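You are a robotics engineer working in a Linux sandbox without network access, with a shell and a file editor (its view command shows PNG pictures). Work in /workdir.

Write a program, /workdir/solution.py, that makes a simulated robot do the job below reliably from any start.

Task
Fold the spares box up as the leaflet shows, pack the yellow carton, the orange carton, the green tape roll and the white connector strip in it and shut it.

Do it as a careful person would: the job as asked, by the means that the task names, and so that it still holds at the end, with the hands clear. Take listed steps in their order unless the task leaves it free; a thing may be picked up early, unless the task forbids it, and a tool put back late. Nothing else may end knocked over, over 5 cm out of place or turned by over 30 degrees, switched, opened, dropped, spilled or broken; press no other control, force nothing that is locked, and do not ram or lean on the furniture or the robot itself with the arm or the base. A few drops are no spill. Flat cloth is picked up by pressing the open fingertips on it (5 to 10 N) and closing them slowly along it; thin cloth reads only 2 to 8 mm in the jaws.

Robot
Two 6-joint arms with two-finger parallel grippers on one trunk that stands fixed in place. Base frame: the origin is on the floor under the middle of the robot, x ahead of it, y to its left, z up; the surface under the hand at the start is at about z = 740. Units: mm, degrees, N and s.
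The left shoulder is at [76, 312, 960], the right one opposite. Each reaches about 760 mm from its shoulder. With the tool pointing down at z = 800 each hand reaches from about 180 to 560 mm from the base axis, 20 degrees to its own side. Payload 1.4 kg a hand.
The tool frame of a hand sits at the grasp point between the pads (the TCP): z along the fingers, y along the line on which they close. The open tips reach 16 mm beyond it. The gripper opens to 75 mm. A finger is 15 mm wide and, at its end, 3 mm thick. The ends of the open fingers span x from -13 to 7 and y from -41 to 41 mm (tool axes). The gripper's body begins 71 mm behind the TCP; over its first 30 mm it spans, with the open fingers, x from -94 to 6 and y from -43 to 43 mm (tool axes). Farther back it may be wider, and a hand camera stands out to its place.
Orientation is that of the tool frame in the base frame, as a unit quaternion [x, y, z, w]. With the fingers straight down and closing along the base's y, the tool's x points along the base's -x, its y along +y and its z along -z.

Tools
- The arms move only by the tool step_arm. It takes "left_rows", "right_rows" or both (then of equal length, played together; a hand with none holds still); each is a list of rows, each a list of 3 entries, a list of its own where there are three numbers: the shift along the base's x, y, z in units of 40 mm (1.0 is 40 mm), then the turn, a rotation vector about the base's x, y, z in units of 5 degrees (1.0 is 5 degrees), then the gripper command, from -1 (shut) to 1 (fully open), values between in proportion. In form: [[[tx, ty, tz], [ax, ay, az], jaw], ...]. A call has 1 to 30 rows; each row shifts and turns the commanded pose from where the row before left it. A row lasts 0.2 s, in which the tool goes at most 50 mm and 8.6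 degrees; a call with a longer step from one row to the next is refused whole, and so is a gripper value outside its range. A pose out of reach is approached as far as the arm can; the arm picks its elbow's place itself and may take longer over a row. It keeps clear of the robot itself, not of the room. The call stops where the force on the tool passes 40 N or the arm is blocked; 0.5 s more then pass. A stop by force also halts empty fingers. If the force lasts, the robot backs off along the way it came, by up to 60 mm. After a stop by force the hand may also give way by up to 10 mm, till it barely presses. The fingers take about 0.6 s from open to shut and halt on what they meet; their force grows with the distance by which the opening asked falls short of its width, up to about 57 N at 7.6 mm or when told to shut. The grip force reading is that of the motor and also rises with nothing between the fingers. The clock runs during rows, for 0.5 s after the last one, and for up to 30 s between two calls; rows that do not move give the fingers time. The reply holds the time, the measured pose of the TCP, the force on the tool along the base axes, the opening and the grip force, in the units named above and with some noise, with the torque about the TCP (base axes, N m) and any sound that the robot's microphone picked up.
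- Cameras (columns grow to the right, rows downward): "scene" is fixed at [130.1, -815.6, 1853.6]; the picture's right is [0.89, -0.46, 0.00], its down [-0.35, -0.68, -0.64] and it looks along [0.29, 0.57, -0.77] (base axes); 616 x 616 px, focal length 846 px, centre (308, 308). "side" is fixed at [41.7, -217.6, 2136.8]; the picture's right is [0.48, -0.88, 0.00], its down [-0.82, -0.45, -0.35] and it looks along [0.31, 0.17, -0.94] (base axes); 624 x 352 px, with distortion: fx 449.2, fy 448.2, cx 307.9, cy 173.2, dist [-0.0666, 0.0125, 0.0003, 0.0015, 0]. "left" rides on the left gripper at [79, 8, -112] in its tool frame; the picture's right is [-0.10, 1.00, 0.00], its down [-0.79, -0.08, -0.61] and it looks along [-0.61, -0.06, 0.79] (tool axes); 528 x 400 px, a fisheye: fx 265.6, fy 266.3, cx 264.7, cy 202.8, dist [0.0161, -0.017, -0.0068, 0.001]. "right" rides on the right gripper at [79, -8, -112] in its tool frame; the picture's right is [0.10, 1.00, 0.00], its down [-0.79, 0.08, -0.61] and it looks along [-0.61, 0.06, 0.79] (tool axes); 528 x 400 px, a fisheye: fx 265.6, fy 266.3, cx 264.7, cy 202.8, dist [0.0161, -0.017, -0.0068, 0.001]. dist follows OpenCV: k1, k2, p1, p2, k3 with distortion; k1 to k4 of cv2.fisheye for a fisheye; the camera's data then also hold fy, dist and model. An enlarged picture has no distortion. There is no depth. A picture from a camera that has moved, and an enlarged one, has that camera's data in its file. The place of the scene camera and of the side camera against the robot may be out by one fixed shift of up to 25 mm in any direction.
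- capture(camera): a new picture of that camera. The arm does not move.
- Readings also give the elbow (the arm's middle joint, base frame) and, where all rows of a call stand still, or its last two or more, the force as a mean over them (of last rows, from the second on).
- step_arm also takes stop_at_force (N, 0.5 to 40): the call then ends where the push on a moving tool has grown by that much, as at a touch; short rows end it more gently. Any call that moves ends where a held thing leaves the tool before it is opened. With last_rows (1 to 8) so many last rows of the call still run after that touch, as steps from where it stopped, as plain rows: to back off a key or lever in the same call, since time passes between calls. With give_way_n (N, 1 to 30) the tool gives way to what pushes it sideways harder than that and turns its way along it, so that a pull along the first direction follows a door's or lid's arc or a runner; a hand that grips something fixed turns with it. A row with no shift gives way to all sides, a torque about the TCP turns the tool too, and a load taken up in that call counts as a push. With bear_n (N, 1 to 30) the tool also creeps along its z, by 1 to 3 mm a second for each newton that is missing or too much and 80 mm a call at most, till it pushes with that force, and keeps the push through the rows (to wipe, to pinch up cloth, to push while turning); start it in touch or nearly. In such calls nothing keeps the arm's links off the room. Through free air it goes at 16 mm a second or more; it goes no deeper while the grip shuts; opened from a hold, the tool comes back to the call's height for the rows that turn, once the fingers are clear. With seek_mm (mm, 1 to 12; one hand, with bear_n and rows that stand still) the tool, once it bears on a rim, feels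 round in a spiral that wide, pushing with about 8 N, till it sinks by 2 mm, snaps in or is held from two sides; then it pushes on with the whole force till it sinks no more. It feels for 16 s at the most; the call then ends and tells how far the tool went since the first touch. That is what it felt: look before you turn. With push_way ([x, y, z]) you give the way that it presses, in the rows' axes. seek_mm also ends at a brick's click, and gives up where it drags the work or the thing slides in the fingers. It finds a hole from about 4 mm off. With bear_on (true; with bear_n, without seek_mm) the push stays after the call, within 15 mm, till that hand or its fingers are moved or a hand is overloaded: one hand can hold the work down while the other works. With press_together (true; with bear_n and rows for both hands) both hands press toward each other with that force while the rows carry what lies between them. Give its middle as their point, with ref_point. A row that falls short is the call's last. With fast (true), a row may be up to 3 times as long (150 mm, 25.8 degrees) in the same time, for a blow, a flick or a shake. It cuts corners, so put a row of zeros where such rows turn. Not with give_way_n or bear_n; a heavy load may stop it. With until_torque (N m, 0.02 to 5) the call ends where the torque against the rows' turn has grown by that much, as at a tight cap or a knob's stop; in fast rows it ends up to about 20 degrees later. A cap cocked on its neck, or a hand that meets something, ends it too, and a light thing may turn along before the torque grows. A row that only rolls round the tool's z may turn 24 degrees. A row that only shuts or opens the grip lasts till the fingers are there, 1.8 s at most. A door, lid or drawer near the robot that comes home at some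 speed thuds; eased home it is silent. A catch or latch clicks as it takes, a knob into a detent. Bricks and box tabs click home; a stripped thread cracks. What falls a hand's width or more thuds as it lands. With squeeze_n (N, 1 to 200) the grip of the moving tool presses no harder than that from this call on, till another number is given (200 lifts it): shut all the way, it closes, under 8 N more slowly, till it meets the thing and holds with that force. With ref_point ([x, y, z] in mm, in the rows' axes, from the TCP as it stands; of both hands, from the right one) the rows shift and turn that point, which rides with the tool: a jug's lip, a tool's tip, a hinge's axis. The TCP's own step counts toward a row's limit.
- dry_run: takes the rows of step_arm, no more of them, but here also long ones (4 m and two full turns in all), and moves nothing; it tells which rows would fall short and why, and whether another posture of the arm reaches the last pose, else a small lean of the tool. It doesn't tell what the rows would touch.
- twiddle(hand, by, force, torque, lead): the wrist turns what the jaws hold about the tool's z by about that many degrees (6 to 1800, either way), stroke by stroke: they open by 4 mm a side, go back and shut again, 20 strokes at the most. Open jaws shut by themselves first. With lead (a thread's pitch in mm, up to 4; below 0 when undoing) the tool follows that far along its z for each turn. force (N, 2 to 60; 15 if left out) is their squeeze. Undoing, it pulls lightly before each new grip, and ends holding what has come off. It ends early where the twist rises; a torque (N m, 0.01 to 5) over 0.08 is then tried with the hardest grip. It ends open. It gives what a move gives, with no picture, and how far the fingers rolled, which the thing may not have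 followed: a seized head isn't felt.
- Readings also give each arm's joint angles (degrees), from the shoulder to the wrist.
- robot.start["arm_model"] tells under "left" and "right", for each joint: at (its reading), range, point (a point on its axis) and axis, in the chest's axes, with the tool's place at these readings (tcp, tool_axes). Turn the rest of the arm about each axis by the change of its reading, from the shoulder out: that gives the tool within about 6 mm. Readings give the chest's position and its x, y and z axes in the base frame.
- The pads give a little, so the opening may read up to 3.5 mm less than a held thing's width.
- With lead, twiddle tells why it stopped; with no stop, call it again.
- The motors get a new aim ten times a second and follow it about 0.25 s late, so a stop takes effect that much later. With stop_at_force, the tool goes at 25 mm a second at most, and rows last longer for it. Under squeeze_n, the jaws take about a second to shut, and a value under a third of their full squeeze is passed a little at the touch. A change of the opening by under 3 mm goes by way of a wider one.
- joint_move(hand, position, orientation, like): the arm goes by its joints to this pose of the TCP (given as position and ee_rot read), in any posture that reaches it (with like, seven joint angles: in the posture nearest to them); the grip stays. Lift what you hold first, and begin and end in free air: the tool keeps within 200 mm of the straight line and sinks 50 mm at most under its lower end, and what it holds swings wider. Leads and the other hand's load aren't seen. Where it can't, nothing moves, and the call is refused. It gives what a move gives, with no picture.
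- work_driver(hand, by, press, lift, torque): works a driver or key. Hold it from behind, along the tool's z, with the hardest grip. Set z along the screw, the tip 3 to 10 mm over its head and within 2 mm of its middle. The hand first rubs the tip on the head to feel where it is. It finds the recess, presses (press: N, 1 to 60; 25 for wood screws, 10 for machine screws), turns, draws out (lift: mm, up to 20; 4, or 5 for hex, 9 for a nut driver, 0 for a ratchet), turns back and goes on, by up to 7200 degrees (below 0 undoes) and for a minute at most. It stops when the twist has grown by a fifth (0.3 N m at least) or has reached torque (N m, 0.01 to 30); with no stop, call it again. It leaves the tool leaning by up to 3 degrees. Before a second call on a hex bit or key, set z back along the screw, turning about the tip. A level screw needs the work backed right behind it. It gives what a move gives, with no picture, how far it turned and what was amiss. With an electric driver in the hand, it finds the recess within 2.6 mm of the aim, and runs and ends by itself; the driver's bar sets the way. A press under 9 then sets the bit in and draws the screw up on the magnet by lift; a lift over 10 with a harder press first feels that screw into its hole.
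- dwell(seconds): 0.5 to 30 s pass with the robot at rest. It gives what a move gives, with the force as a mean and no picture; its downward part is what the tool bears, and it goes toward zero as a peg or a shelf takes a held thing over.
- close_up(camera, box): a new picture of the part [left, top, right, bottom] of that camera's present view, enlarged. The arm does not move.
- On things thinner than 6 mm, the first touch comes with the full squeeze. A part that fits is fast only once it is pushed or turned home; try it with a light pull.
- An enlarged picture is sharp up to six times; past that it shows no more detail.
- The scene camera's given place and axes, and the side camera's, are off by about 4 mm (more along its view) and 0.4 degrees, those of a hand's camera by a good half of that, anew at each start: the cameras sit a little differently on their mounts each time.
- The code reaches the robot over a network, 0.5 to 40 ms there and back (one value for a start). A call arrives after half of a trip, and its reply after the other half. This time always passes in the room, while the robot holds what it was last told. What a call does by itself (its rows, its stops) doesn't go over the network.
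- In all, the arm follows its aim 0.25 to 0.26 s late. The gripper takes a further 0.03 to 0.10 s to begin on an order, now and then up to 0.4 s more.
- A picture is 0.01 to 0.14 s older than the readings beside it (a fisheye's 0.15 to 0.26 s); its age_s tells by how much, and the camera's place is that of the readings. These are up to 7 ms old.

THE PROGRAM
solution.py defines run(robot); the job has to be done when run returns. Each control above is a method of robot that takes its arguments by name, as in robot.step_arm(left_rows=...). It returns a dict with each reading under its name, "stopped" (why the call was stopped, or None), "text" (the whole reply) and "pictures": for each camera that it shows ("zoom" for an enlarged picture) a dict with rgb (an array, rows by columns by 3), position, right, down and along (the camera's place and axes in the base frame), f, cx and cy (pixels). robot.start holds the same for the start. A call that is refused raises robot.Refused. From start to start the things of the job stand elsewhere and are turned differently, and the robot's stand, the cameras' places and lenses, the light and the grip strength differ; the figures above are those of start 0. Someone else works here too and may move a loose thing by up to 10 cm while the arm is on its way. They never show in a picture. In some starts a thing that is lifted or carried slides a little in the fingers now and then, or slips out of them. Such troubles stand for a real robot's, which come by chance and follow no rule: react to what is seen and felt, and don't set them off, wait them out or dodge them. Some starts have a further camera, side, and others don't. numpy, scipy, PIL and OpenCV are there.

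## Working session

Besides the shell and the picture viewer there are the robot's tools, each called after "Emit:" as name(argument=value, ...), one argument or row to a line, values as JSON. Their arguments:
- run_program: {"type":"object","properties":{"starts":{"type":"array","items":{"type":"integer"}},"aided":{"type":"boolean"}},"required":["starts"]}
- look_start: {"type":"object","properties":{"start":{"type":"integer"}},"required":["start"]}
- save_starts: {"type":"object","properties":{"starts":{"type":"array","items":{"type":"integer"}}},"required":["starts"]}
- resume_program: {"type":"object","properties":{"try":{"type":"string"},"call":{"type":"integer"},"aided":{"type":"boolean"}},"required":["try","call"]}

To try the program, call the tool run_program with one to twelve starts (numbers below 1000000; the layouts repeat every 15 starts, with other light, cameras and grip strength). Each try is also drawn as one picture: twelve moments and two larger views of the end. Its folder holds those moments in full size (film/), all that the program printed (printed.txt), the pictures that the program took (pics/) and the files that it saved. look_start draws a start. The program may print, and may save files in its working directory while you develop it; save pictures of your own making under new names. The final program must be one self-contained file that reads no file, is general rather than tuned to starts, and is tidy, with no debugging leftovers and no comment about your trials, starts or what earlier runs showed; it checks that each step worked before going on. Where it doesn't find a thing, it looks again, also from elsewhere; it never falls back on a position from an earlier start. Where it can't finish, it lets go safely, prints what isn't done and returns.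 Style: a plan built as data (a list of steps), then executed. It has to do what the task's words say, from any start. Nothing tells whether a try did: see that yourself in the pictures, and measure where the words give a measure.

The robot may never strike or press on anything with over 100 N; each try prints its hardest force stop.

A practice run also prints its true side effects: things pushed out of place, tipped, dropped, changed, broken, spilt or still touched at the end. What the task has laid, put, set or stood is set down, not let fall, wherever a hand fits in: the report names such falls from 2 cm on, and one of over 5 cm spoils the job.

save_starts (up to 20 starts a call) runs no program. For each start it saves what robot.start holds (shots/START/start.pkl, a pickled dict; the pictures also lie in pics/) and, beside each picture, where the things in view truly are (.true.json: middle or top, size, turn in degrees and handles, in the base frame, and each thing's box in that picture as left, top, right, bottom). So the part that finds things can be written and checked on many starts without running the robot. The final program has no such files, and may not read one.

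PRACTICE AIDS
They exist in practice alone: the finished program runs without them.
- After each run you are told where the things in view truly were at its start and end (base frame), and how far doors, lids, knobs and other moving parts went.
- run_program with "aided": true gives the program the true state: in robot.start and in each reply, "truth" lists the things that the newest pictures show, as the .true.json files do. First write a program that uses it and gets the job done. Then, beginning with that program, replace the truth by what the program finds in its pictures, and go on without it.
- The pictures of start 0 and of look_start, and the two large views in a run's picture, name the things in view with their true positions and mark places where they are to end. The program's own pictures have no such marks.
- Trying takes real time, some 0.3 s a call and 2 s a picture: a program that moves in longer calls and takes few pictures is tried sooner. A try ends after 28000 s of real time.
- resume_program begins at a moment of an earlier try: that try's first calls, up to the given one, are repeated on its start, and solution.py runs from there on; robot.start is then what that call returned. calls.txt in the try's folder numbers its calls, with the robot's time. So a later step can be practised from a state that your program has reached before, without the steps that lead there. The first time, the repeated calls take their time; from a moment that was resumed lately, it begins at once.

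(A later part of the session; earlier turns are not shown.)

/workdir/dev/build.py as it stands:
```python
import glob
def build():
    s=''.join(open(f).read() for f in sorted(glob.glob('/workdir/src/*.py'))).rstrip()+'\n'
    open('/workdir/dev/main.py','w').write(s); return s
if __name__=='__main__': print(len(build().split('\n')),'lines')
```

View /workdir/dev/a.png

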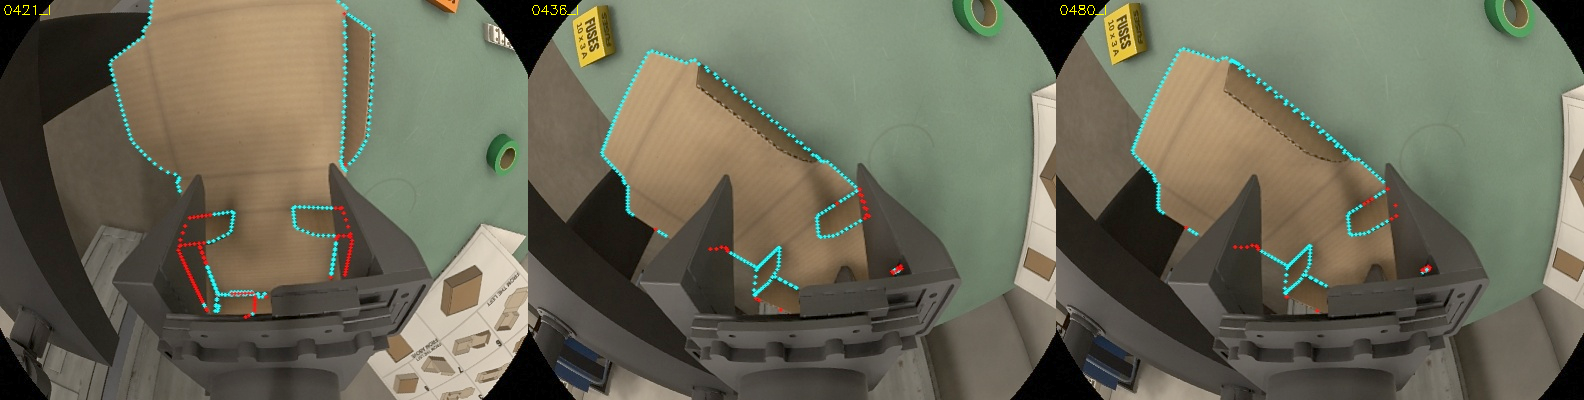

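```bash
cd /workdir; wc -l src/*; cat src/40_vision*
```

```text
   81 src/10_base.py
   99 src/20_arm.py
  123 src/30_blank.py
  339 src/40_vision.py
   99 src/45_table.py
  243 src/50_motion.py
  328 src/60_cell.py
  380 src/70_folds.py
  143 src/75_pack.py
   88 src/80_steps.py
 1923 total
# ---------------------------------------------------------------- pictures

# Kinds of edge: the end of a bright face, card against something else, card against card.
FACE_END, SILHOUETTE, SHADE = range(3)
Outline = namedtuple('Outline', 'panel kind points pixels normals')
MAT_TONES = (-0.18, -0.2, 4.7)
GRIPPER_IN_VIEW = np.array([(172, 140), (356, 140), (470, 285), (415, 400), (113, 400), (58, 285)])


class View:
    """A hand camera's picture with its colours as logarithms, taken against those of the mat."""

    def __init__(self, picture, hand, motors, way):
        self.hand, self.motors, self.way = hand, motors.copy(), way.copy()
        self.focal = np.array([picture['f'], picture['fy']])
        self.centre = np.array([picture['cx'], picture['cy']])
        self.lens = np.array([*picture['dist'][::-1], 1.0])
        chain = forward(hand, motors)
        axes = np.array([picture['right'], picture['down'], picture['along']], float).T
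        self.mount = chain.rot.T @ axes, chain.rot.T @ (picture['position'] - chain.tip)
        self.rot, self.eye = axes, np.array(picture['position'], float)

        red, green, blue = cv2.split(cv2.GaussianBlur(picture['rgb'].astype('f4'), (0, 0), 0.7) + 2)
        tones = np.log([red / green, blue / green, green + 8])
        greenish = tones[:, (abs(tones[0] + 0.2) < 0.13) & (green > 25)]
        self.warm, self.blue, self.light = tones - np.median(
            np.c_[greenish, np.transpose([MAT_TONES] * 300)], axis=1).astype('f4')[:, None, None]
        self.card = (abs(self.warm - 0.44) < 0.16) & (self.blue > -0.5) & (self.warm - self.blue > 0.39)
        self.mat = (abs(self.warm) < 0.12) & (abs(self.blue) < 0.12)
        self.brown = 2.5 * red - 1.5 * green
        grey = ((abs(self.warm - 0.21) < 0.09) & (self.blue > 0.04) | (green < 14)).astype('u1')
        self.grey = cv2.morphologyEx(grey, cv2.MORPH_OPEN, np.ones((5, 5), 'u1'))
        gripper = self.grey * cv2.fillPoly((green < 8).astype('u1'), [GRIPPER_IN_VIEW], 1)
        self.clear = (cv2.dilate(gripper, np.ones((9, 9), 'u1')) == 0).astype('f4')

    def project(self, points):
        x, y, z = np.moveaxis((points - self.eye) @ self.rot, -1, 0)
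        across = np.hypot(x, y) + 1e-9
        angle = np.minimum(np.arctan2(across, z), 1.5)
        scale = angle * np.polyval(self.lens, angle * angle) / across
        return np.stack([x * scale, y * scale], -1) * self.focal + self.centre

    @staticmethod
    def sample(image, pixels):
        return cv2.remap(image.astype('f4', copy=False), pixels.astype('f4'), None, cv2.INTER_LINEAR)

    def edge_strength(self, outline, reach):
        """How much each half-pixel step along each normal looks like that kind of edge."""
        steps = np.arange(-reach - 3, reach + 3.1, 0.5)
        line = outline.pixels[:, None] + outline.normals[:, None] * steps[:, None]
        brown, tan, light, card, clear = (self.sample(image, line) for image in (
            self.brown, self.warm - self.blue / 2, self.light, self.card, self.clear))
        strength = np.choose(outline.kind[:, None], [
            (brown[:, 4:-8] - brown[:, 8:-4]) / (abs(brown[:, 1:-11]) + 25),
            (tan[:, 3:-9] - tan[:, 9:-3]) * 0.7 * (1 - 0.6 * card[:, 12:]),
            abs(light[:, 4:-8] - light[:, 8:-4]) * card[:, 11:-1]])
        return np.maximum(strength, 0) * card[:, 1:-11] * (clear[:, 12:] > 0.99)


class Belief:
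    """Kalman estimate of the blank's place and folds and of the errors of both arms."""

    PLACE, LIFT, ANGLES = slice(0, 3), slice(3, 6), slice(6, 6 + len(PANELS))
    # Rows: joint zero, passing joint error, joint play, sag per N m, camera mount.
    ARM_MEAN = [[0] * 6, [0] * 6, [0.17, 0.12, 0.03, 0.5, 0.45, 0.95],
                [0, 0, 0, 0.9, 0.2, 0.1], [0, 0, 1, 0, 0, 0]]
    ARM_SPREAD = [[0.8, 1.5, 1.5, 2, 2, 2.5], [0.1, 0.15, 0.15, 0.35, 0.35, 0.4],
                  [0.06, 0.06, 0.04, 0.2, 0.15, 0.25], [0.01, 0.08, 0.12, 0.4, 0.3, 0.2],
                  [1.5, 1.5, 2.5, 0.3, 0.3, 0.3]]
    FIRST = {'left': ANGLES.stop, 'right': ANGLES.stop + 30}

    def __init__(self):
        mean, spread = np.ravel(self.ARM_MEAN), np.ravel(self.ARM_SPREAD)
        self.x = np.r_[np.zeros(self.ANGLES.stop), mean, mean]
        self.cov = np.diag(np.r_[15, 15, 4, 0.2, 0.1, 0.1, [0.3] * len(PANELS), spread, spread] ** 2)
        self.seen_at = {hand: np.zeros(6) for hand in SIDE}
        self.heeded = np.ones(len(PANELS), bool)

    @property
    def place(self):
        return self.x[self.PLACE].copy()

    @property
    def angles(self):
        return self.x[self.ANGLES].copy()

    def angle(self, name):
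        return self.x[self.ANGLES][NUMBER[name]]

    def bend(self, name):
        """A panel's angle together with that of the narrow panel that leads to it, if any."""
        return self.angle(name) + (name in ('inner wall', 'lid') and self.angle(PANELS[name].parent))

    def frames(self):
        return panel_frames(self.place, self.angles, self.x[self.LIFT])

    def _reset(self, index, value, spread):
        self.x[index] = value
        self.cov[index, :] = self.cov[:, index] = 0
        self.cov[index, index] = spread ** 2

    def expect_place(self, place, spread):
        for index, scale in enumerate((1, 1, 0.35)):
            self._reset(index, place[index], spread * scale)
        for index, small in zip(range(3, 6), (0.3, 0.2, 0.2)):
            self._reset(index, 0, small)

    def expect_angle(self, name, angle, spread):
        self._reset(self.ANGLES.start + NUMBER[name], angle, spread)

    def _arm(self, hand):
        return self.x[self.FIRST[hand]:][:30].reshape(5, 6)

    @staticmethod
    def _weight(chain):
        return joint_torques(chain, chain.tip + chain.rot @ (-35, 0, -146), -10 * UP)

    def joint_error(self, hand, chain, way):
        """True joint angles less the motors' readings."""
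        zero, passing, play, sag, _ = self._arm(hand)
        return zero + passing - play * way + sag * self._weight(chain)

    def aim(self, view):
        """Give the view its true camera pose."""
        error = self.joint_error(view.hand, forward(view.hand, view.motors), view.way)
        chain = forward(view.hand, view.motors + error)
        mount = self._arm(view.hand)[4]
        view.rot = chain.rot @ turn(mount[3:]) @ view.mount[0]
        view.eye = chain.tip + chain.rot @ (view.mount[1] + mount[:3])
        return chain

    def forget_posture(self, view):
        """The passing joint errors fade as the arm moves on."""
        keep = math.exp(-abs(view.motors - self.seen_at[view.hand]).max() / 25 - 0.05)
        self.seen_at[view.hand] = view.motors
        index = self.FIRST[view.hand] + np.arange(6, 12)
        self.x[index] *= keep
        self.cov[index, :] *= keep
        self.cov[:, index] *= keep
        self.cov[index, index] += (1 - keep ** 2) * np.square(self.ARM_SPREAD[1])

    def locate(self, views, spread):
        """Search far round the expected place for the one at which the blank covers most card."""
        points = np.vstack([0.85 * rim + 0.15 * rim.mean(0)
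                            for rim in rim_points(panel_frames((0, 0, 0), self.angles))])[::3]
        signs = [((view.card - 0.35) * view.clear).astype('f4') for view in views]
        random, best = np.random.default_rng(0), self.place[None]
        for view in views:
            self.aim(view)
        for scatter in (1, 0.5, 0.25, 0.12, 0.06, 0.03):
            guesses = best[random.integers(len(best), size=800)]
            guesses = np.vstack([best, guesses + scatter * spread * random.normal(0, (1, 1, 0.35), (800, 3))])
            moved = np.array([at_place(points, guess) for guess in guesses])
            score = sum(view.sample(sign, view.project(moved)).sum(1) for view, sign in zip(views, signs))
            score -= (((guesses - self.place) * (1, 1, 3) / spread) ** 2).sum(1)
            best = guesses[np.argsort(-score)[:20]]
        self.expect_place((*best[0, :2], wrap(best[0, 2])), 14)

    def outline(self, view):
        """The edge points that should show in the picture."""
        rots, shifts = frames = self.frames()
        rot, fold = rots[EDGE_PANEL], self.angles[EDGE_CREASE] * (EDGE_CREASE > 0)
        points = np.einsum('nij,nj->ni', rot[:, :, :2], EDGES[:, 1:3]) + shifts[EDGE_PANEL]
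        along = np.einsum('nij,nj->ni', rot[:, :, :2], EDGES[:, 3:5])
        outward = np.cross(along, rot[:, :, 2])
        inside = np.sign(((view.eye - points) * rot[:, :, 2]).sum(1))[:, None]
        face = rot[:, :, 2] * inside
        across = np.cross(along, view.eye - points) * inside
        across /= np.linalg.norm(across, axis=1)[:, None] + 1e-9
        breadth, cut = (across * outward).sum(1), -CARD * np.minimum((across * face).sum(1), 0)
        points += CARD / 2 * (face - outward * (np.minimum(fold, 90) / 90)[:, None] * (inside > 0))

        hidden = cast_rays(frames, view.eye, points - 2 * outward, EDGE_PANEL)[0]
        covered, backed = cast_rays(frames, view.eye, points + across * (cut + 2)[:, None], EDGE_PANEL)
        backed |= covered
        bright = (EDGE_CREASE == 0) & (face[:, 2] > 0.55) & (breadth > 0.15) & (~backed | (cut > 0.7))
        kind = np.where(bright, FACE_END, np.where(backed, SHADE, SILHOUETTE))
        points += across * (cut * (kind == SILHOUETTE) * np.where(EDGE_CREASE, 0.5, 1))[:, None]
        pixels, beyond = view.project(np.array([points, points + across]))
        normals = (view.project(points + along) - pixels)[:, ::-1] * (1, -1)
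        normals *= (np.sign(((beyond - pixels) * normals).sum(1))
                    / (np.linalg.norm(normals, axis=1) + 1e-9))[:, None]
        shown = (~hidden & self.heeded[EDGE_PANEL] & ((EDGE_CREASE == 0) | (fold > 40))
                 & ((kind != SHADE) | (breadth > 0.15)) & (view.sample(view.clear, pixels[None])[0] > 0.5))
        return Outline(EDGE_PANEL[shown], kind[shown], points[shown], pixels[shown], normals[shown])

    def _slopes(self, view, chain, outline):
        """How far each outline point moves along its normal for a unit of each unknown."""
        moved = view.project(outline.points + 0.1 * np.eye(3)[:, None])
        pull = ((moved - outline.pixels) * outline.normals).sum(2).T / 0.1

        def about(axes, points):
            axes = np.asarray(axes) * RAD
            return np.cross(outline.points, pull) @ axes.T + pull @ np.cross(points, axes).T

        rots, shifts = self.frames()
        slopes = np.zeros((len(pull), len(self.x)))
        slopes[:, [0, 1, 3]] = pull
        slopes[:, [4, 5, 2]] = about(np.eye(3), shifts[0])
        axes = [rot @ crease_axis(panel) for rot, panel in zip(rots, PANELS.values())]
        creases = shifts + [rot[:, :2] @ panel.crease for rot, panel in zip(rots, PANELS.values())]
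        slopes[:, self.ANGLES] = about(axes, creases) * CARRIED[outline.panel]
        slopes[:, self.ANGLES.start] = 0
        joints = about(chain.axes, chain.points)
        first = self.FIRST[view.hand]
        slopes[:, first:first + 30] = -np.hstack(
            [joints, joints, -joints * view.way, joints * self._weight(chain),
             pull @ chain.rot, about(chain.rot.T, view.eye)])
        return slopes

    def _search(self, view, prior, reach=45):
        """Move to the best of many random guesses, so that the fit starts near the truth."""
        chain, outline = self.aim(view), self.outline(view)
        if len(outline.panel) < 20:
            return
        root = np.linalg.cholesky(self.cov)
        left, size, right = np.linalg.svd(self._slopes(view, chain, outline) @ root, False)
        modes = max(1, int((size > 0.8 * math.sqrt(len(left))).sum()))
        shapes, right = (left * size)[:, :modes], right[:modes]
        start = right @ np.linalg.solve(root, self.x - prior)
        strength = np.minimum(view.edge_strength(outline, reach) / 0.2, 1)
        strength[outline.kind == SHADE] *= 0.7
        random, rows = np.random.default_rng(0), np.arange(len(left))
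        best = np.zeros((1, modes))
        for scatter, blur in ((1.3, 13), (0.6, 9), (0.3, 7), (0.15, 5), (0.07, 3)):
            near = ndimage.uniform_filter1d(ndimage.maximum_filter1d(strength ** 2, blur), blur)
            guesses = best[random.integers(len(best), size=1200)]
            guesses = np.vstack([best, guesses + scatter * random.normal(size=guesses.shape)])
            columns = np.clip(np.rint(2 * (guesses @ shapes.T + reach)), 0, 4 * reach).astype(int)
            score = near[rows, columns].sum(1) - 0.7 * ((guesses + start) ** 2).sum(1)
            best = guesses[np.argsort(-score)[:25]]
        self.x = self.x + root @ right.T @ best[0]

    def _refine(self, view, prior):
        """Fit to the nearest edges; gives the information matrix after the picture."""
        known = total = np.linalg.inv(self.cov)
        for reach in (8, 5, 3, 2):
            chain, outline = self.aim(view), self.outline(view)
            if len(outline.panel) < 20:
                break
            strength = view.edge_strength(outline, reach)
            steps, rows = np.arange(-reach, reach + 0.1, 0.5), np.arange(len(strength))
            peak = (strength * np.exp(-0.5 * (steps / reach) ** 2))[:, 1:-1].argmax(1) + 1
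            before, top, after = (strength[rows, peak + k] for k in (-1, 0, 1))
            offset = steps[peak] + np.clip((after - before) / (2 * top - before - after + 1e-6), -1, 1) / 4
            slopes, offset = self._slopes(view, chain, outline)[top > 0.08], offset[top > 0.08]
            change, trust = np.zeros(len(self.x)), np.array([1, 0.6, 0.2])[outline.kind[top > 0.08]]
            for scale in np.geomspace(reach, max(0.8, reach / 4), 5):
                weight = trust * (1 + ((offset - slopes @ change) / scale) ** 2) ** -2 / (2 * max(scale, 1)) ** 2
                total = known + slopes.T * weight @ slopes
                change = np.linalg.solve(total, slopes.T * weight @ offset - known @ (self.x - prior))
            self.x = self.x + change
        return total

    def support(self, view):
        """For each panel, how many of its edge points are found, and how many should be."""
        self.aim(view)
        outline = self.outline(view)
        if not len(outline.panel):
            return np.zeros((2, len(PANELS)))
        found = view.edge_strength(outline, 1).max(1) > 0.09
        due = view.sample(view.grey, (outline.pixels - 3 * outline.normals)[None])[0] < 0.5
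        worth = np.where(outline.kind == SHADE, 0.5, 1)
        return np.array([np.bincount(outline.panel, worth * w, len(PANELS)) for w in (found, due | found)])

    def _misfit(self, view):
        """How many pixels show the mat where card should be, or card where none should be."""
        drawn = np.zeros(view.card.shape, 'u1')
        for rim in rim_points(self.frames()):
            cv2.fillPoly(drawn, [np.rint(view.project(rim)).astype('i4')], 1)
        return np.count_nonzero(np.where(drawn, view.mat, view.card))

    def score(self, view):
        found, due = self.support(view).sum(1)
        return found - 0.35 * due

    def _fit(self, view, prior):
        """The better of two searches, each refined."""
        fits = []
        for _ in range(2):
            self._search(view, prior)
            information = self._refine(view, prior)
            fits.append((self.score(view), self.x.copy(), information))
            _, best, information = max(fits, key=lambda fit: fit[0])
            self.x = best.copy()
        return information

    def _scan(self, view, name, expected):
        """Try a fold at all the angles that it can have."""
        scores = {}
        for angle in np.arange(-6, 136, 2.0):
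            self.expect_angle(name, angle, 4)
            scores[angle] = (self.score(view) - 0.004 * self._misfit(view)
                             - 0.05 * abs(angle - expected))
        self.expect_angle(name, max(scores, key=scores.get), 4)

    def update(self, view, loose=()):
        """Take a picture in, with the loose folds at any angle. False if it doesn't match."""
        self.forget_posture(view)
        before, cov = self.x.copy(), self.cov.copy()
        prior = before.copy()
        if loose:
            expected = {name: self.angle(name) for name in loose}
            self.heeded = ~CARRIED[:, [NUMBER[name] for name in loose]].any(1)
            self._fit(view, prior)
            self.heeded[:] = True
            for name in list(loose) * min(2, len(loose)):
                self._scan(view, name, expected[name])
                prior[self.ANGLES][NUMBER[name]] = self.angle(name)
        information = self._fit(view, prior)
        found, due = self.support(view).sum(1)
        matched = found >= 30 and found >= 0.5 * due
        if matched:
            cov = np.linalg.inv(information)
            self.cov = (cov + cov.T) / 2
        else:
            self.x, self.cov = before, cov
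        self.aim(view)
        return matched


def find_blank(views):
    """The belief that fits the pictures best, with the flat blank lying either way round."""
    rough, fits = Belief(), []
    rough.expect_place((*np.mean([view.eye[:2] for view in views], 0), 0), 1)
    rough.locate(views, 200)
    for place in (rough.place, (*at_place(np.array([0, 137, 0]), rough.place)[:2], rough.place[2] + 180)):
        belief = Belief()
        belief.expect_place(place, 1)
        belief.locate(views, 20)
        scores = [belief.score(view) for view in sorted(views, key=lambda view: length(view.eye[:2] - place[:2]))
                  if belief.update(view)]
        fits.append((sum(scores), len(scores), belief))
    _, count, belief = max(fits, key=lambda fit: fit[0])
    if count < 3:
        raise Failed('the blank is not to be seen')
    for view in views:
        belief.aim(view)
    return belief
```

```bash
cd /workdir; cat src/30_blank*; cat dev/vt.py
```

```text
# ---------------------------------------------------------------- the blank
# Box frame: the origin lies on the table under the middle of the base, u runs across the
# box, v from the front wall to the lid. A place is (x, y, direction of u).

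CARD = 2.8
Panel = namedtuple('Panel', 'parent crease outward outline')


def _mirrored(outline):
    return [(-u, v) for u, v in reversed(outline)]


def _build_panels():
    panels = {}
    for name, parent, crease, outward, half in (
            ('base', None, 0, 1, [(86.5, -81.5), (86.5, 81.5)]),
            ('front wall', 'base', -81.5, -1, [(87.2, -130), (87.2, -81.5)]),
            ('wall top', 'front wall', -130, -1, [(83.7, -137), (83.7, -130)]),
            ('inner wall', 'wall top', -137, -1,
             [(29.8, -182.3), (32.5, -185.3), (62, -185.3), (64.8, -182.3), (80.3, -182.3),
              (83.5, -137)]),
            ('back wall', 'base', 81.5, 1, [(86.5, 81.5), (86.5, 129.7)]),
            ('lid', 'back wall', 129.7, 1, [(82.7, 129.7), (82.7, 283)]),
            ('lid flap', 'lid', 283, 1, [(77, 283), (66, 322)])):
        panels[name] = Panel(parent, (0, crease), (0, outward), np.array(half + _mirrored(half)))
    for side, s in (('right ', 1), ('left ', -1)):
        for name, parent, (u, v), (du, dv), outline in (
                ('side', 'base', (86.5, 0), (1, 0),
                 [(86.5, -78.5), (134.5, -78.5), (134.5, 78.5), (86.5, 78.5)]),
                ('front ear', side + 'side', (111, -78.3), (0, -1),
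                 [(89.3, -78.3), (89.3, -138), (122.3, -138), (132.2, -118.5), (132.2, -78.3)]),
                ('back ear', side + 'side', (111, 78.3), (0, 1),
                 [(89.7, 78.3), (132.6, 78.3), (132.6, 114.5), (122.5, 133.5), (89.7, 133.5)]),
                ('lid wing', 'lid', (81.5, 215), (1, 0),
                 [(81.5, 136), (90, 138), (96.5, 142.5), (102.5, 149), (111, 161), (122, 180),
                  (122, 262), (81.5, 276)])):
            panels[side + name] = Panel(parent, (s * u, v), (s * du, dv),
                                        np.array(outline if s > 0 else _mirrored(outline)))
    return panels


def _half_planes(outline):
    """Rows (a, b, c) with a u + b v + c <= 0 inside the outline's hull."""
    hull = cv2.convexHull(outline.astype('f4'))[:, 0].astype(float)
    step = np.roll(hull, -1, 0) - hull
    normal = step[:, ::-1] * (1, -1) / np.linalg.norm(step, axis=1)[:, None]
    return np.c_[normal, -(normal * hull).sum(1)]


def _edge_points(spacing=5):
    """Points round the panels: panel number, u, v, direction, and the crease's number if on one."""
    slot = [(29.3, -77.5), (29.3, -73), (65.5, -73), (65.5, -77.5)]
    outlines = [panel.outline.astype('f4') for panel in PANELS.values()]
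    rows = []
    for number, outline in [*enumerate(outlines), (0, np.array(slot)), (0, np.array(_mirrored(slot)))]:
        for start, end in zip(outline, np.roll(outline, -1, 0)):
            way, count = (end - start) / length(end - start), int(length(end - start) / spacing)
            for i in range(count):
                point = start + (end - start) * (i + 0.5) / count
                beside = (point[0] + way[1] / 2, point[1] - way[0] / 2)
                crease = max((max(number, k) for k, other in enumerate(outlines)
                              if k != number and cv2.pointPolygonTest(other, beside, False) >= 0), default=0)
                if not crease or i % 2 == (number == crease):
                    rows.append([number, *point, *way, crease])
    return np.array(rows)


def _hangs_on(name, ancestor):
    return name is not None and (name == ancestor or _hangs_on(PANELS[name].parent, ancestor))


PANELS = _build_panels()
NUMBER = {name: number for number, name in enumerate(PANELS)}
CARRIED = np.array([[_hangs_on(name, by) for by in PANELS] for name in PANELS])
BOUNDS = [_half_planes(panel.outline) for panel in PANELS.values()]
RIMS = [np.linspace(panel.outline, np.roll(panel.outline, -1, 0), 6, axis=1).reshape(-1, 2)
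        for panel in PANELS.values()]
EDGES = _edge_points()
EDGE_PANEL, EDGE_CREASE = EDGES[:, [0, 5]].astype(int).T


def crease_axis(panel):
    return np.array([panel.outward[1], -panel.outward[0], 0.0])


def panel_frames(place, angles, lift=(0, 0, 0)):
    """For each panel the rotation and shift that take its flat (u, v, 0) into the room."""
    rots = [turn([lift[1], lift[2], 0]) @ rz(place[2])]
    shifts = [np.array([place[0], place[1], TABLE + CARD / 2 + lift[0]])]
    for panel, angle in list(zip(PANELS.values(), angles))[1:]:
        rot, shift = rots[NUMBER[panel.parent]], shifts[NUMBER[panel.parent]]
        fold = turn(crease_axis(panel) * angle)
        crease = np.array([*panel.crease, 0.0])
        rots.append(rot @ fold)
        shifts.append(shift + rot @ (crease - fold @ crease))
    return np.array(rots), np.array(shifts)


def cast_rays(frames, eye, points, owner):
    """For each point whether another panel hides it, and whether one lies behind it."""
    hidden = np.zeros(len(points), bool)
    backed = np.zeros(len(points), bool)
    for number, (rot, shift, bounds) in enumerate(zip(*frames, BOUNDS)):
        start, rays = (eye - shift) @ rot, (points - eye) @ rot
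        part = -start[2] / (rays[:, 2] + 1e-9)
        hits = start[:2] + rays[:, :2] * part[:, None]
        met = ((hits @ bounds[:, :2].T + bounds[:, 2]).max(1) < 1) & (owner != number)
        hidden |= met & (part > 0) & (part < 0.995)
        backed |= met & (part >= 0.995)
    return hidden, backed


def panel_clearance(frames, balls):
    """Least distance of the balls from each panel."""
    local = np.einsum('pbi,pij->pbj', balls[:, :3] - frames[1][:, None], frames[0])
    beside = np.array([(points[:, :2] @ bounds[:, :2].T + bounds[:, 2]).max(1)
                       for points, bounds in zip(local, BOUNDS)])
    return (np.hypot(np.maximum(beside, 0), local[:, :, 2]) - balls[:, 3]).min(1) - CARD / 2


def rim_points(frames):
    return [rim @ rot[:, :2].T + shift for rim, rot, shift in zip(RIMS, *frames)]

# vt.py runs... : refit logged pictures from a perturbed prior; overlays in /tmp/vt
import sys,glob; sys.path.insert(0,'/workdir/dev')
import build; build.build()
from wrap import *
os.makedirs('/workdir/runs/000_vt',exist_ok=True); [os.remove(f) for f in glob.glob('/workdir/runs/000_vt/*')]
rng=np.random.default_rng(1); E=[]; T=[]; A=[]; pert=float(os.environ.get('PERT',8))
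for run in sys.argv[1:]:
  run,*only=run.split(':'); run=os.path.basename(glob.glob(f'/workdir/runs/{run}*')[0])
  for l in load(run):
    if only and str(l['n']) not in only: continue
    B=pickle.loads(l['belief']); B.heeded=np.ones(15,bool); loose=l.get('loose') or []; tr=l.get('all',l['truth']); b=l['truth'].get('spares box')
    if pert:
        for n in list(PANELS)[1:]:
            if n in tr: B.expect_angle(n,tr[n]['now'],2)
        B.expect_place(B.place+rng.normal(size=3)*(pert,pert,pert/4),14)
    v=View(l['pic'],l['hand'],l['motors'],l['way']); t=time.time(); ok=B.update(v,loose); sup=B.support(v); T.append(time.time()-t)
    e=B.place-[*b['centre'][:2],b['yaw']] if b else np.zeros(3); e[2]=(e[2]+180)%360-180; f,d=sup.sum(1); E.append([*e,f,f/(d+.1)])
    ae=[B.angle(n)-l['truth'][n]['now'] for n in loose if n in l['truth']]; A+=ae; s2=sup@CARRIED
    if only or not ok or length(e*(1,1,3))>11 or max(map(abs,ae),default=0)>3 or any(s2[0,NUMBER[n]]<max(6,.5*s2[1,NUMBER[n]]) for n in loose):
        print(run[:3],l['n'],ok,sup.sum(1),e,[(short(n),round(B.angle(n)),l['truth'].get(n,{}).get('now'),*s2[:,NUMBER[n]].astype(int).tolist()) for n in loose])
        cv2.imwrite(f'/workdir/runs/000_vt/v{run[:3]}_{l["n"]}.jpg',draw(l['pic']['rgb'],B,v))
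E=np.array(E); print(len(E),'sd',E[:,:3].std(0),'found',np.percentile(E[:,3],[5,50]),'part',np.percentile(E[:,4]*100,[5,25,50]),'angle sd %.1f'%np.std(A),'time %.1f'%np.mean(T))
```

```bash
cd /workdir; cat src/60_cell*; cd dev; PERT=0 python3 vt.py 102:436,480; ls /workdir/runs/000_vt
```

```text
# ---------------------------------------------------------------- the workplace

# A leg is a run of poses in the box frame, the options to move with, a pause after it, whether
# it is for the helping hand, the folds with which that hand then looks for the box, and how near
# to the last pose the hand has to get.
Leg = namedtuple('Leg', 'poses options pause helping sees within', defaults=({}, 0, False, {}, math.inf))
# A way is one manner of doing something; each hand's first pose in it lies in free air. It names
# the panels that may be touched, the angles that it should leave the folded panels at, those of
# the panels that move along, and whether the other hand has to hold the blank down.
Way = namedtuple('Way', 'merit legs touches folds moves held', defaults=({}, {}, False))
Choice = namedtuple('Choice', 'hand way hold')
SETTLE = -1
HOLD_FORCE = 14


class Cell:
    """The robot with all that it knows of the table."""

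    def __init__(self, robot):
        self.robot = robot
        self.belief = Belief()
        self.arms = {hand: Arm(self, hand, robot.start) for hand in SIDE}
        self.table = None
        self.loose = {}  # places of the spares on the table
        self.packed = {}  # places of the spares in the box, in its frame
        self.holder = None
        self.in_work = ()  # panels that were handled and have not been seen since

    def call(self, name, **arguments):
        reply = getattr(self.robot, name)(**arguments)
        if 'left_position' in reply:
            for arm in self.arms.values():
                arm.read(reply)
        return reply

    # ------------------------------------------------------------ looking

    def picture(self, hand):
        picture = self.call('capture', camera=hand)['pictures'][hand]
        return View(picture, hand, self.arms[hand].motors, self.arms[hand].way)

    def note_spares(self, views):
        """Take the spares' places from the pictures that show them best. Gives their names."""
        seen, box = set(), self.belief.place
        for name in SPARES:
            quality, place = max((found for view in views for found in find_spare(view, name)),
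                                 key=lambda found: found[0], default=(0, None))
            if quality > 3:
                seen.add(name)
                self.forget_spare(name)
                within = (place - box) @ rz(box[2])
                if abs(within[:2]).max() < 80:
                    self.packed[name] = within
                else:
                    self.loose[name] = place
        return seen

    def forget_spare(self, name):
        self.loose.pop(name, None)
        self.packed.pop(name, None)

    def look(self, hand, folded=(), astray=0):
        """Whether the blank, and each folded panel, is found from where the hand is."""
        view, place = self.picture(hand), self.belief.place
        matched = self.belief.update(view, folded)
        if astray and not matched:
            self.belief.locate([view], astray)
            matched = self.belief.update(view, folded)
        if not matched:
            self.belief.expect_place(place, 14)
            return False
        self.note_spares([view])
        found, due = self.belief.support(view) @ CARRIED
        return all(found[NUMBER[name]] >= max(5, 0.45 * due[NUMBER[name]]) for name in folded)

    def overview(self, hand):
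        """Pictures of the hand's half of the table, from high above."""
        for x, y, roll in ((390, 440, 75), (400, 300, -70), (340, 200, 0), (380, 90, 70), (340, -10, -20)):
            point = np.array([x, y * SIDE[hand], TABLE])
            pose = Pose(point, rz(bearing(hand, point) + roll * SIDE[hand]) @ DOWN, JAW_OPEN)
            self.arms[hand].travel(raised(hand, pose, 215), 200)
            yield self.picture(hand)
        self.arms[hand].park()

    def survey(self):
        """Find the flat blank and the spares, and map the table."""
        for arm in self.arms.values():
            arm.travel(arm.rest_pose(), 200)
        views = [view for hand in SIDE for view in self.overview(hand)]
        self.belief = find_blank(views)
        self.note_spares(views)
        self.table = Table(views, rim_points(self.belief.frames())
                           + [spare_rim(*spare) for spare in self.loose.items()])

    def viewpoints(self, hand, name):
        """Poses from which the hand's camera sees a face of the panel, the nearest first."""
        frames, rot = self.belief.frames(), self.arms[hand].goal.rot
        point, normal = rim_points(frames)[NUMBER[name]].mean(0), frames[0][NUMBER[name]][:, 2] * (1, 1, 0)
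        normal /= max(length(normal), 0.1)
        now = wrap(atan(-rot[1, 0], -rot[0, 0]) - bearing(hand, point))
        for roll, above in ((np.clip(now, -100, 100), 10), (0, 30), (75, 60), (-75, 60), (20, 130)):
            rot = rz(bearing(hand, point) + roll) @ DOWN
            aside = 79 * normal @ rot[:, 0]
            shift = normal * math.copysign(max(0, 70 - abs(aside)), aside)
            with contextlib.suppress(Failed):
                pose = raised(hand, Pose(point + shift, rot, JAW_OPEN), self.safe_height() + above)
                if self.room_for(hand, pose) > 5 and self.arms[hand].route(pose, self.safe_height()):
                    yield pose

    def inspect(self, hand, *folded):
        """Find the box anew after it was handled, and the angles of the named panels."""
        for pose in self.viewpoints(hand, folded[0] if folded else 'base'):
            self.arms[hand].travel(pose)
            self.belief.expect_place(self.belief.place, 14)
            if self.look(hand, folded, 50):
                self.in_work = ()
                return
        raise Failed(f'the {folded[0] if folded else "box"} is not to be seen')

    def reassess(self):
        """See how the box stands after a mishap, with the nearer hand first."""
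        hand = 'left' if self.belief.place[1] > 0 else 'right'
        try:
            self.inspect(hand, *self.in_work)
        except Failed:
            self.arms[hand].park()
            self.inspect(OTHER[hand], *self.in_work)

    # ------------------------------------------------------------ room to move

    def safe_height(self):
        return max(np.vstack(rim_points(self.belief.frames()))[:, 2].max() - TABLE, 35) + 40

    def room_for(self, hand, pose):
        """How far an arm on its way is from the robot itself and from tall things."""
        balls = pose_balls(hand, pose)
        return min(shelf_clearance(balls) + 2, clearance(balls, self.arms[OTHER[hand]].balls()) - 5,
                   self.table.clearance(balls) if self.table else math.inf)

    def spares(self, box):
        """The places of all spares with the box at the given one."""
        return {**self.loose, **{name: box + rz(box[2]) @ place for name, place in self.packed.items()}}

    def room_round(self, balls, spares):
        return min([self.table.clearance(balls)]
                   + [clearance(balls, spare_balls(*spare)) for spare in spares.items()])

    def _room_at(self, place):
        """Below zero, the box would meet something at that place or hang too far over the edge."""
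        rims = rim_points(panel_frames(place, self.belief.angles))
        return min(self.room_round(np.pad(np.vstack(rims), ((0, 0), (0, 1))), self.loose) - 5,
                   self.table.margin(rims[NUMBER['base']]) + 10, self.table.margin(rims[NUMBER['lid']]) + 60)

    def sweep(self, hand, poses, frames, touches, need):
        """Least margin of the arm in the poses and the balls that it fills; None if too tight."""
        postures, least = [], 30
        for pose in poses:
            q, margin = inverse(hand, pose.tip, pose.rot)
            least = min(least, margin)
            if least < need:
                return None
            postures.append((q, pose.gap))
        balls = np.vstack([arm_balls(hand, *posture) for posture in postures])
        body = balls[balls[:, 3] > FINGER_BALLS[0, 3]]
        others = [name not in touches for name in PANELS]
        spares = {name: place for name, place in self.loose.items() if name not in touches}
        least = min(least, shelf_clearance(balls), self.room_round(balls, spares),
                    self.table.margin(balls[balls[:, 2] < TABLE + 9]) - 3,
                    (body[:, 2] - body[:, 3]).min() - TABLE,
                    panel_clearance(frames, body)[others].min() + 4,
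                    (panel_clearance(frames, balls[balls[:, 2] > TABLE + 18])[others].min() - 3) * 2 + need)
        return (least, balls) if least >= need else None

    def _holds(self, hand, place):
        """Poses in which shut fingers pin down a panel that lies flat."""
        rots, _ = self.belief.frames()
        spots = {'lid': ((0, 190), (0, 245), (55, 160), (-55, 160), (55, 260), (-55, 260)), 'base': ((0, 0),),
                 'front wall': ((0, -110),), 'inner wall': ((0, -160),)}
        for (lean, aside), name, roll in itertools.product(
                ((15, 0), (30, 0), (15, 25), (30, 25), (42, 0), (42, 20), (55, 0)), spots,
                (0, 85, -85)):
            for spot in spots[name] if rots[NUMBER[name]][2, 2] > cos(5) else ():
                tip = at_place(np.array([*spot, TABLE + CARD + 2]), place)
                yield Pose(tip, rz(bearing(hand, tip)) @ ry(-lean) @ rx(-aside * SIDE[hand])
                           @ rz(roll) @ DOWN, 0)

    def _rehearse(self, hand, way, place, frames, need):
        """Least margin of the way and the balls that its main hand fills; None if too tight."""
        sweeps, now = [], {}
        for helping, user in enumerate((hand, OTHER[hand])):
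            legs = [leg for leg in way.legs if leg.helping == helping]
            if legs:
                now[user] = legs[0].poses[0]
                ends = [now[user]] + [leg.poses[-1] for leg in legs]
                sweeps.append(self.sweep(user, (placed(pose, place) for pose in ends), frames,
                                         way.touches, need))
                if not sweeps[-1]:
                    return None
        for leg in way.legs if len(now) > 1 else ():
            now[OTHER[hand] if leg.helping else hand] = leg.poses[-1]
            if clearance(*(pose_balls(user, placed(now[user], place)) for user in SIDE)) < need:
                return None
        return min(sweep[0] for sweep in sweeps), sweeps[0][1]

    def _best(self, ways, place, need):
        """The best choice of hand, way and hold with the box at that place, or None."""
        frames, found = panel_frames(place, self.belief.angles), []
        for hand, way in itertools.product(SIDE, ways):
            sweep = self._rehearse(hand, way, place, frames, need)
            if sweep:
                found.append((way.merit + sweep[0] - 20 * (hand == self.holder), hand, way, sweep[1]))
        for _, hand, way, balls in sorted(found, key=lambda entry: -entry[0])[:4]:
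            if not way.held:
                return Choice(hand, way, None)
            other = self.arms[OTHER[hand]]
            if self.holder == other.hand and clearance(balls, other.balls()) > 25:
                return Choice(hand, way, other.goal)
            for hold in self._holds(other.hand, place):
                sweep = self.sweep(other.hand, [hold], frames, (), need + 4)
                if sweep and clearance(balls, sweep[1]) > 30 + need:
                    return Choice(hand, way, hold)
        return None

    # ------------------------------------------------------------ acting on the box

    def hold(self, hand, pose):
        arm = self.arms[hand]
        arm.travel(pose._replace(tip=pose.tip + 12 * UP))
        arm.work(pose, pose._replace(force=-HOLD_FORCE * UP), speed=15)
        self.holder = hand

    def let_go(self):
        if self.holder:
            arm, self.holder = self.arms[self.holder], None
            light = arm.goal._replace(force=np.zeros(3))
            arm.work(light, light._replace(tip=light.tip + 25 * UP), speed=40)
            arm.park()

    def park(self):
        """Take both hands away, the holding one last."""
        for hand in sorted(SIDE, key=lambda hand: hand == self.holder):
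            if hand == self.holder:
                self.let_go()
            self.arms[hand].park()

    def approach(self, choice):
        """Bring the hands into place. False if the box turns out to be elsewhere."""
        arm, other = self.arms[choice.hand], self.arms[OTHER[choice.hand]]
        place = self.belief.place
        if choice.hold is not other.goal:
            if self.holder or choice.hold:
                self.arms[OTHER[self.holder or other.hand]].park()
            self.let_go()
            if choice.hold:
                self.hold(other.hand, choice.hold)
            else:
                other.park()
        self.belief.expect_place(place, 5)
        firsts = {other if leg.helping else arm: leg.poses[0] for leg in reversed(choice.way.legs)}
        if other in firsts:
            arm.park()
        for user, pose in firsts.items():
            user.travel(placed(pose, place))
            if not self.look(user.hand):
                self.inspect(user.hand)
                return False
        return length((self.belief.place - place) * (1, 1, 3)) < 20

    def follow(self, hand, legs, place):
        for leg in legs:
            arm = self.arms[OTHER[hand] if leg.helping else hand]
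            move = arm.drive if 'most' in leg.options else arm.move if 'jolts' in leg.options else arm.work
            move(*(placed(pose, place) for pose in leg.poses), **leg.options)
            if length(arm.pose().tip - arm.goal.tip) > leg.within:
                raise Failed('the card does not give way')
            if leg.pause == SETTLE:
                arm.settle()
            elif leg.pause:
                self.call('dwell', seconds=leg.pause)
            if leg.sees:
                self.belief.expect_place(place, 8)
                for name, angle in leg.sees.items():
                    self.belief.expect_angle(name, angle, 5)
                self.look(arm.hand)
                place = self.belief.place

    def _carry_out(self, choice, goal=None):
        """Go the chosen way and see what came of it. False if the box was not where it was thought."""
        if not self.approach(choice):
            return False
        hand, way, _ = choice
        self.in_work = tuple(way.folds)
        self.follow(hand, way.legs, self.belief.place)
        for name, angle in {**way.moves, **way.folds}.items():
            self.belief.expect_angle(name, angle, np.clip(abs(angle - self.belief.angle(name)), 4, 10))
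        if goal is not None:
            self.belief.expect_place(goal, 8)
        if not self.holder:
            self.arms[OTHER[hand]].park()
        self.inspect(hand, *way.folds)
        return True

    def perform(self, ways):
        """Do one of the ways, first moving the box if none is open."""
        for _ in range(6):
            choice = self._best(ways, self.belief.place, 5)
            if choice is None:
                self._make_room(ways)
            elif self._carry_out(choice):
                return
        raise Failed('the box does not come within reach')

    def _make_room(self, ways):
        """Slide the box to the nearest place at which one of the ways is open."""
        start = self.belief.place
        tightest = min(0, self._room_at(start) - 3)
        steps = np.array(list(itertools.product(range(-160, 101, 20), range(-240, 241, 30), range(-48, 49, 8))))
        for step in sorted(steps, key=lambda step: length(step * (1, 1, 2.5))):
            goal = start + step
            if (self._room_at(goal) >= 0 and self._best(ways, goal, 10)
                    and all(self._room_at(place) >= tightest for place in np.linspace(start, goal, 8))):
                choice = self._best(slide_ways(self.belief, goal), start, 4)
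                if choice:
                    self._carry_out(choice, goal)
                    return
        raise Failed('there is no place for the box from which the step can be done')
Traceback (most recent call last):
  File "/workdir/dev/vt.py", line 22, in <module>
    E=np.array(E); print(len(E),'sd',E[:,:3].std(0),'found',np.percentile(E[:,3],[5,50]),'part',np.percentile(E[:,4]*100,[5,25,50]),'angle sd %.1f'%np.std(A),'time %.1f'%np.mean(T))
                                     ~^^^^^^
IndexError: too many indices for array: array is 1-dimensional, but 2 were indexed
```

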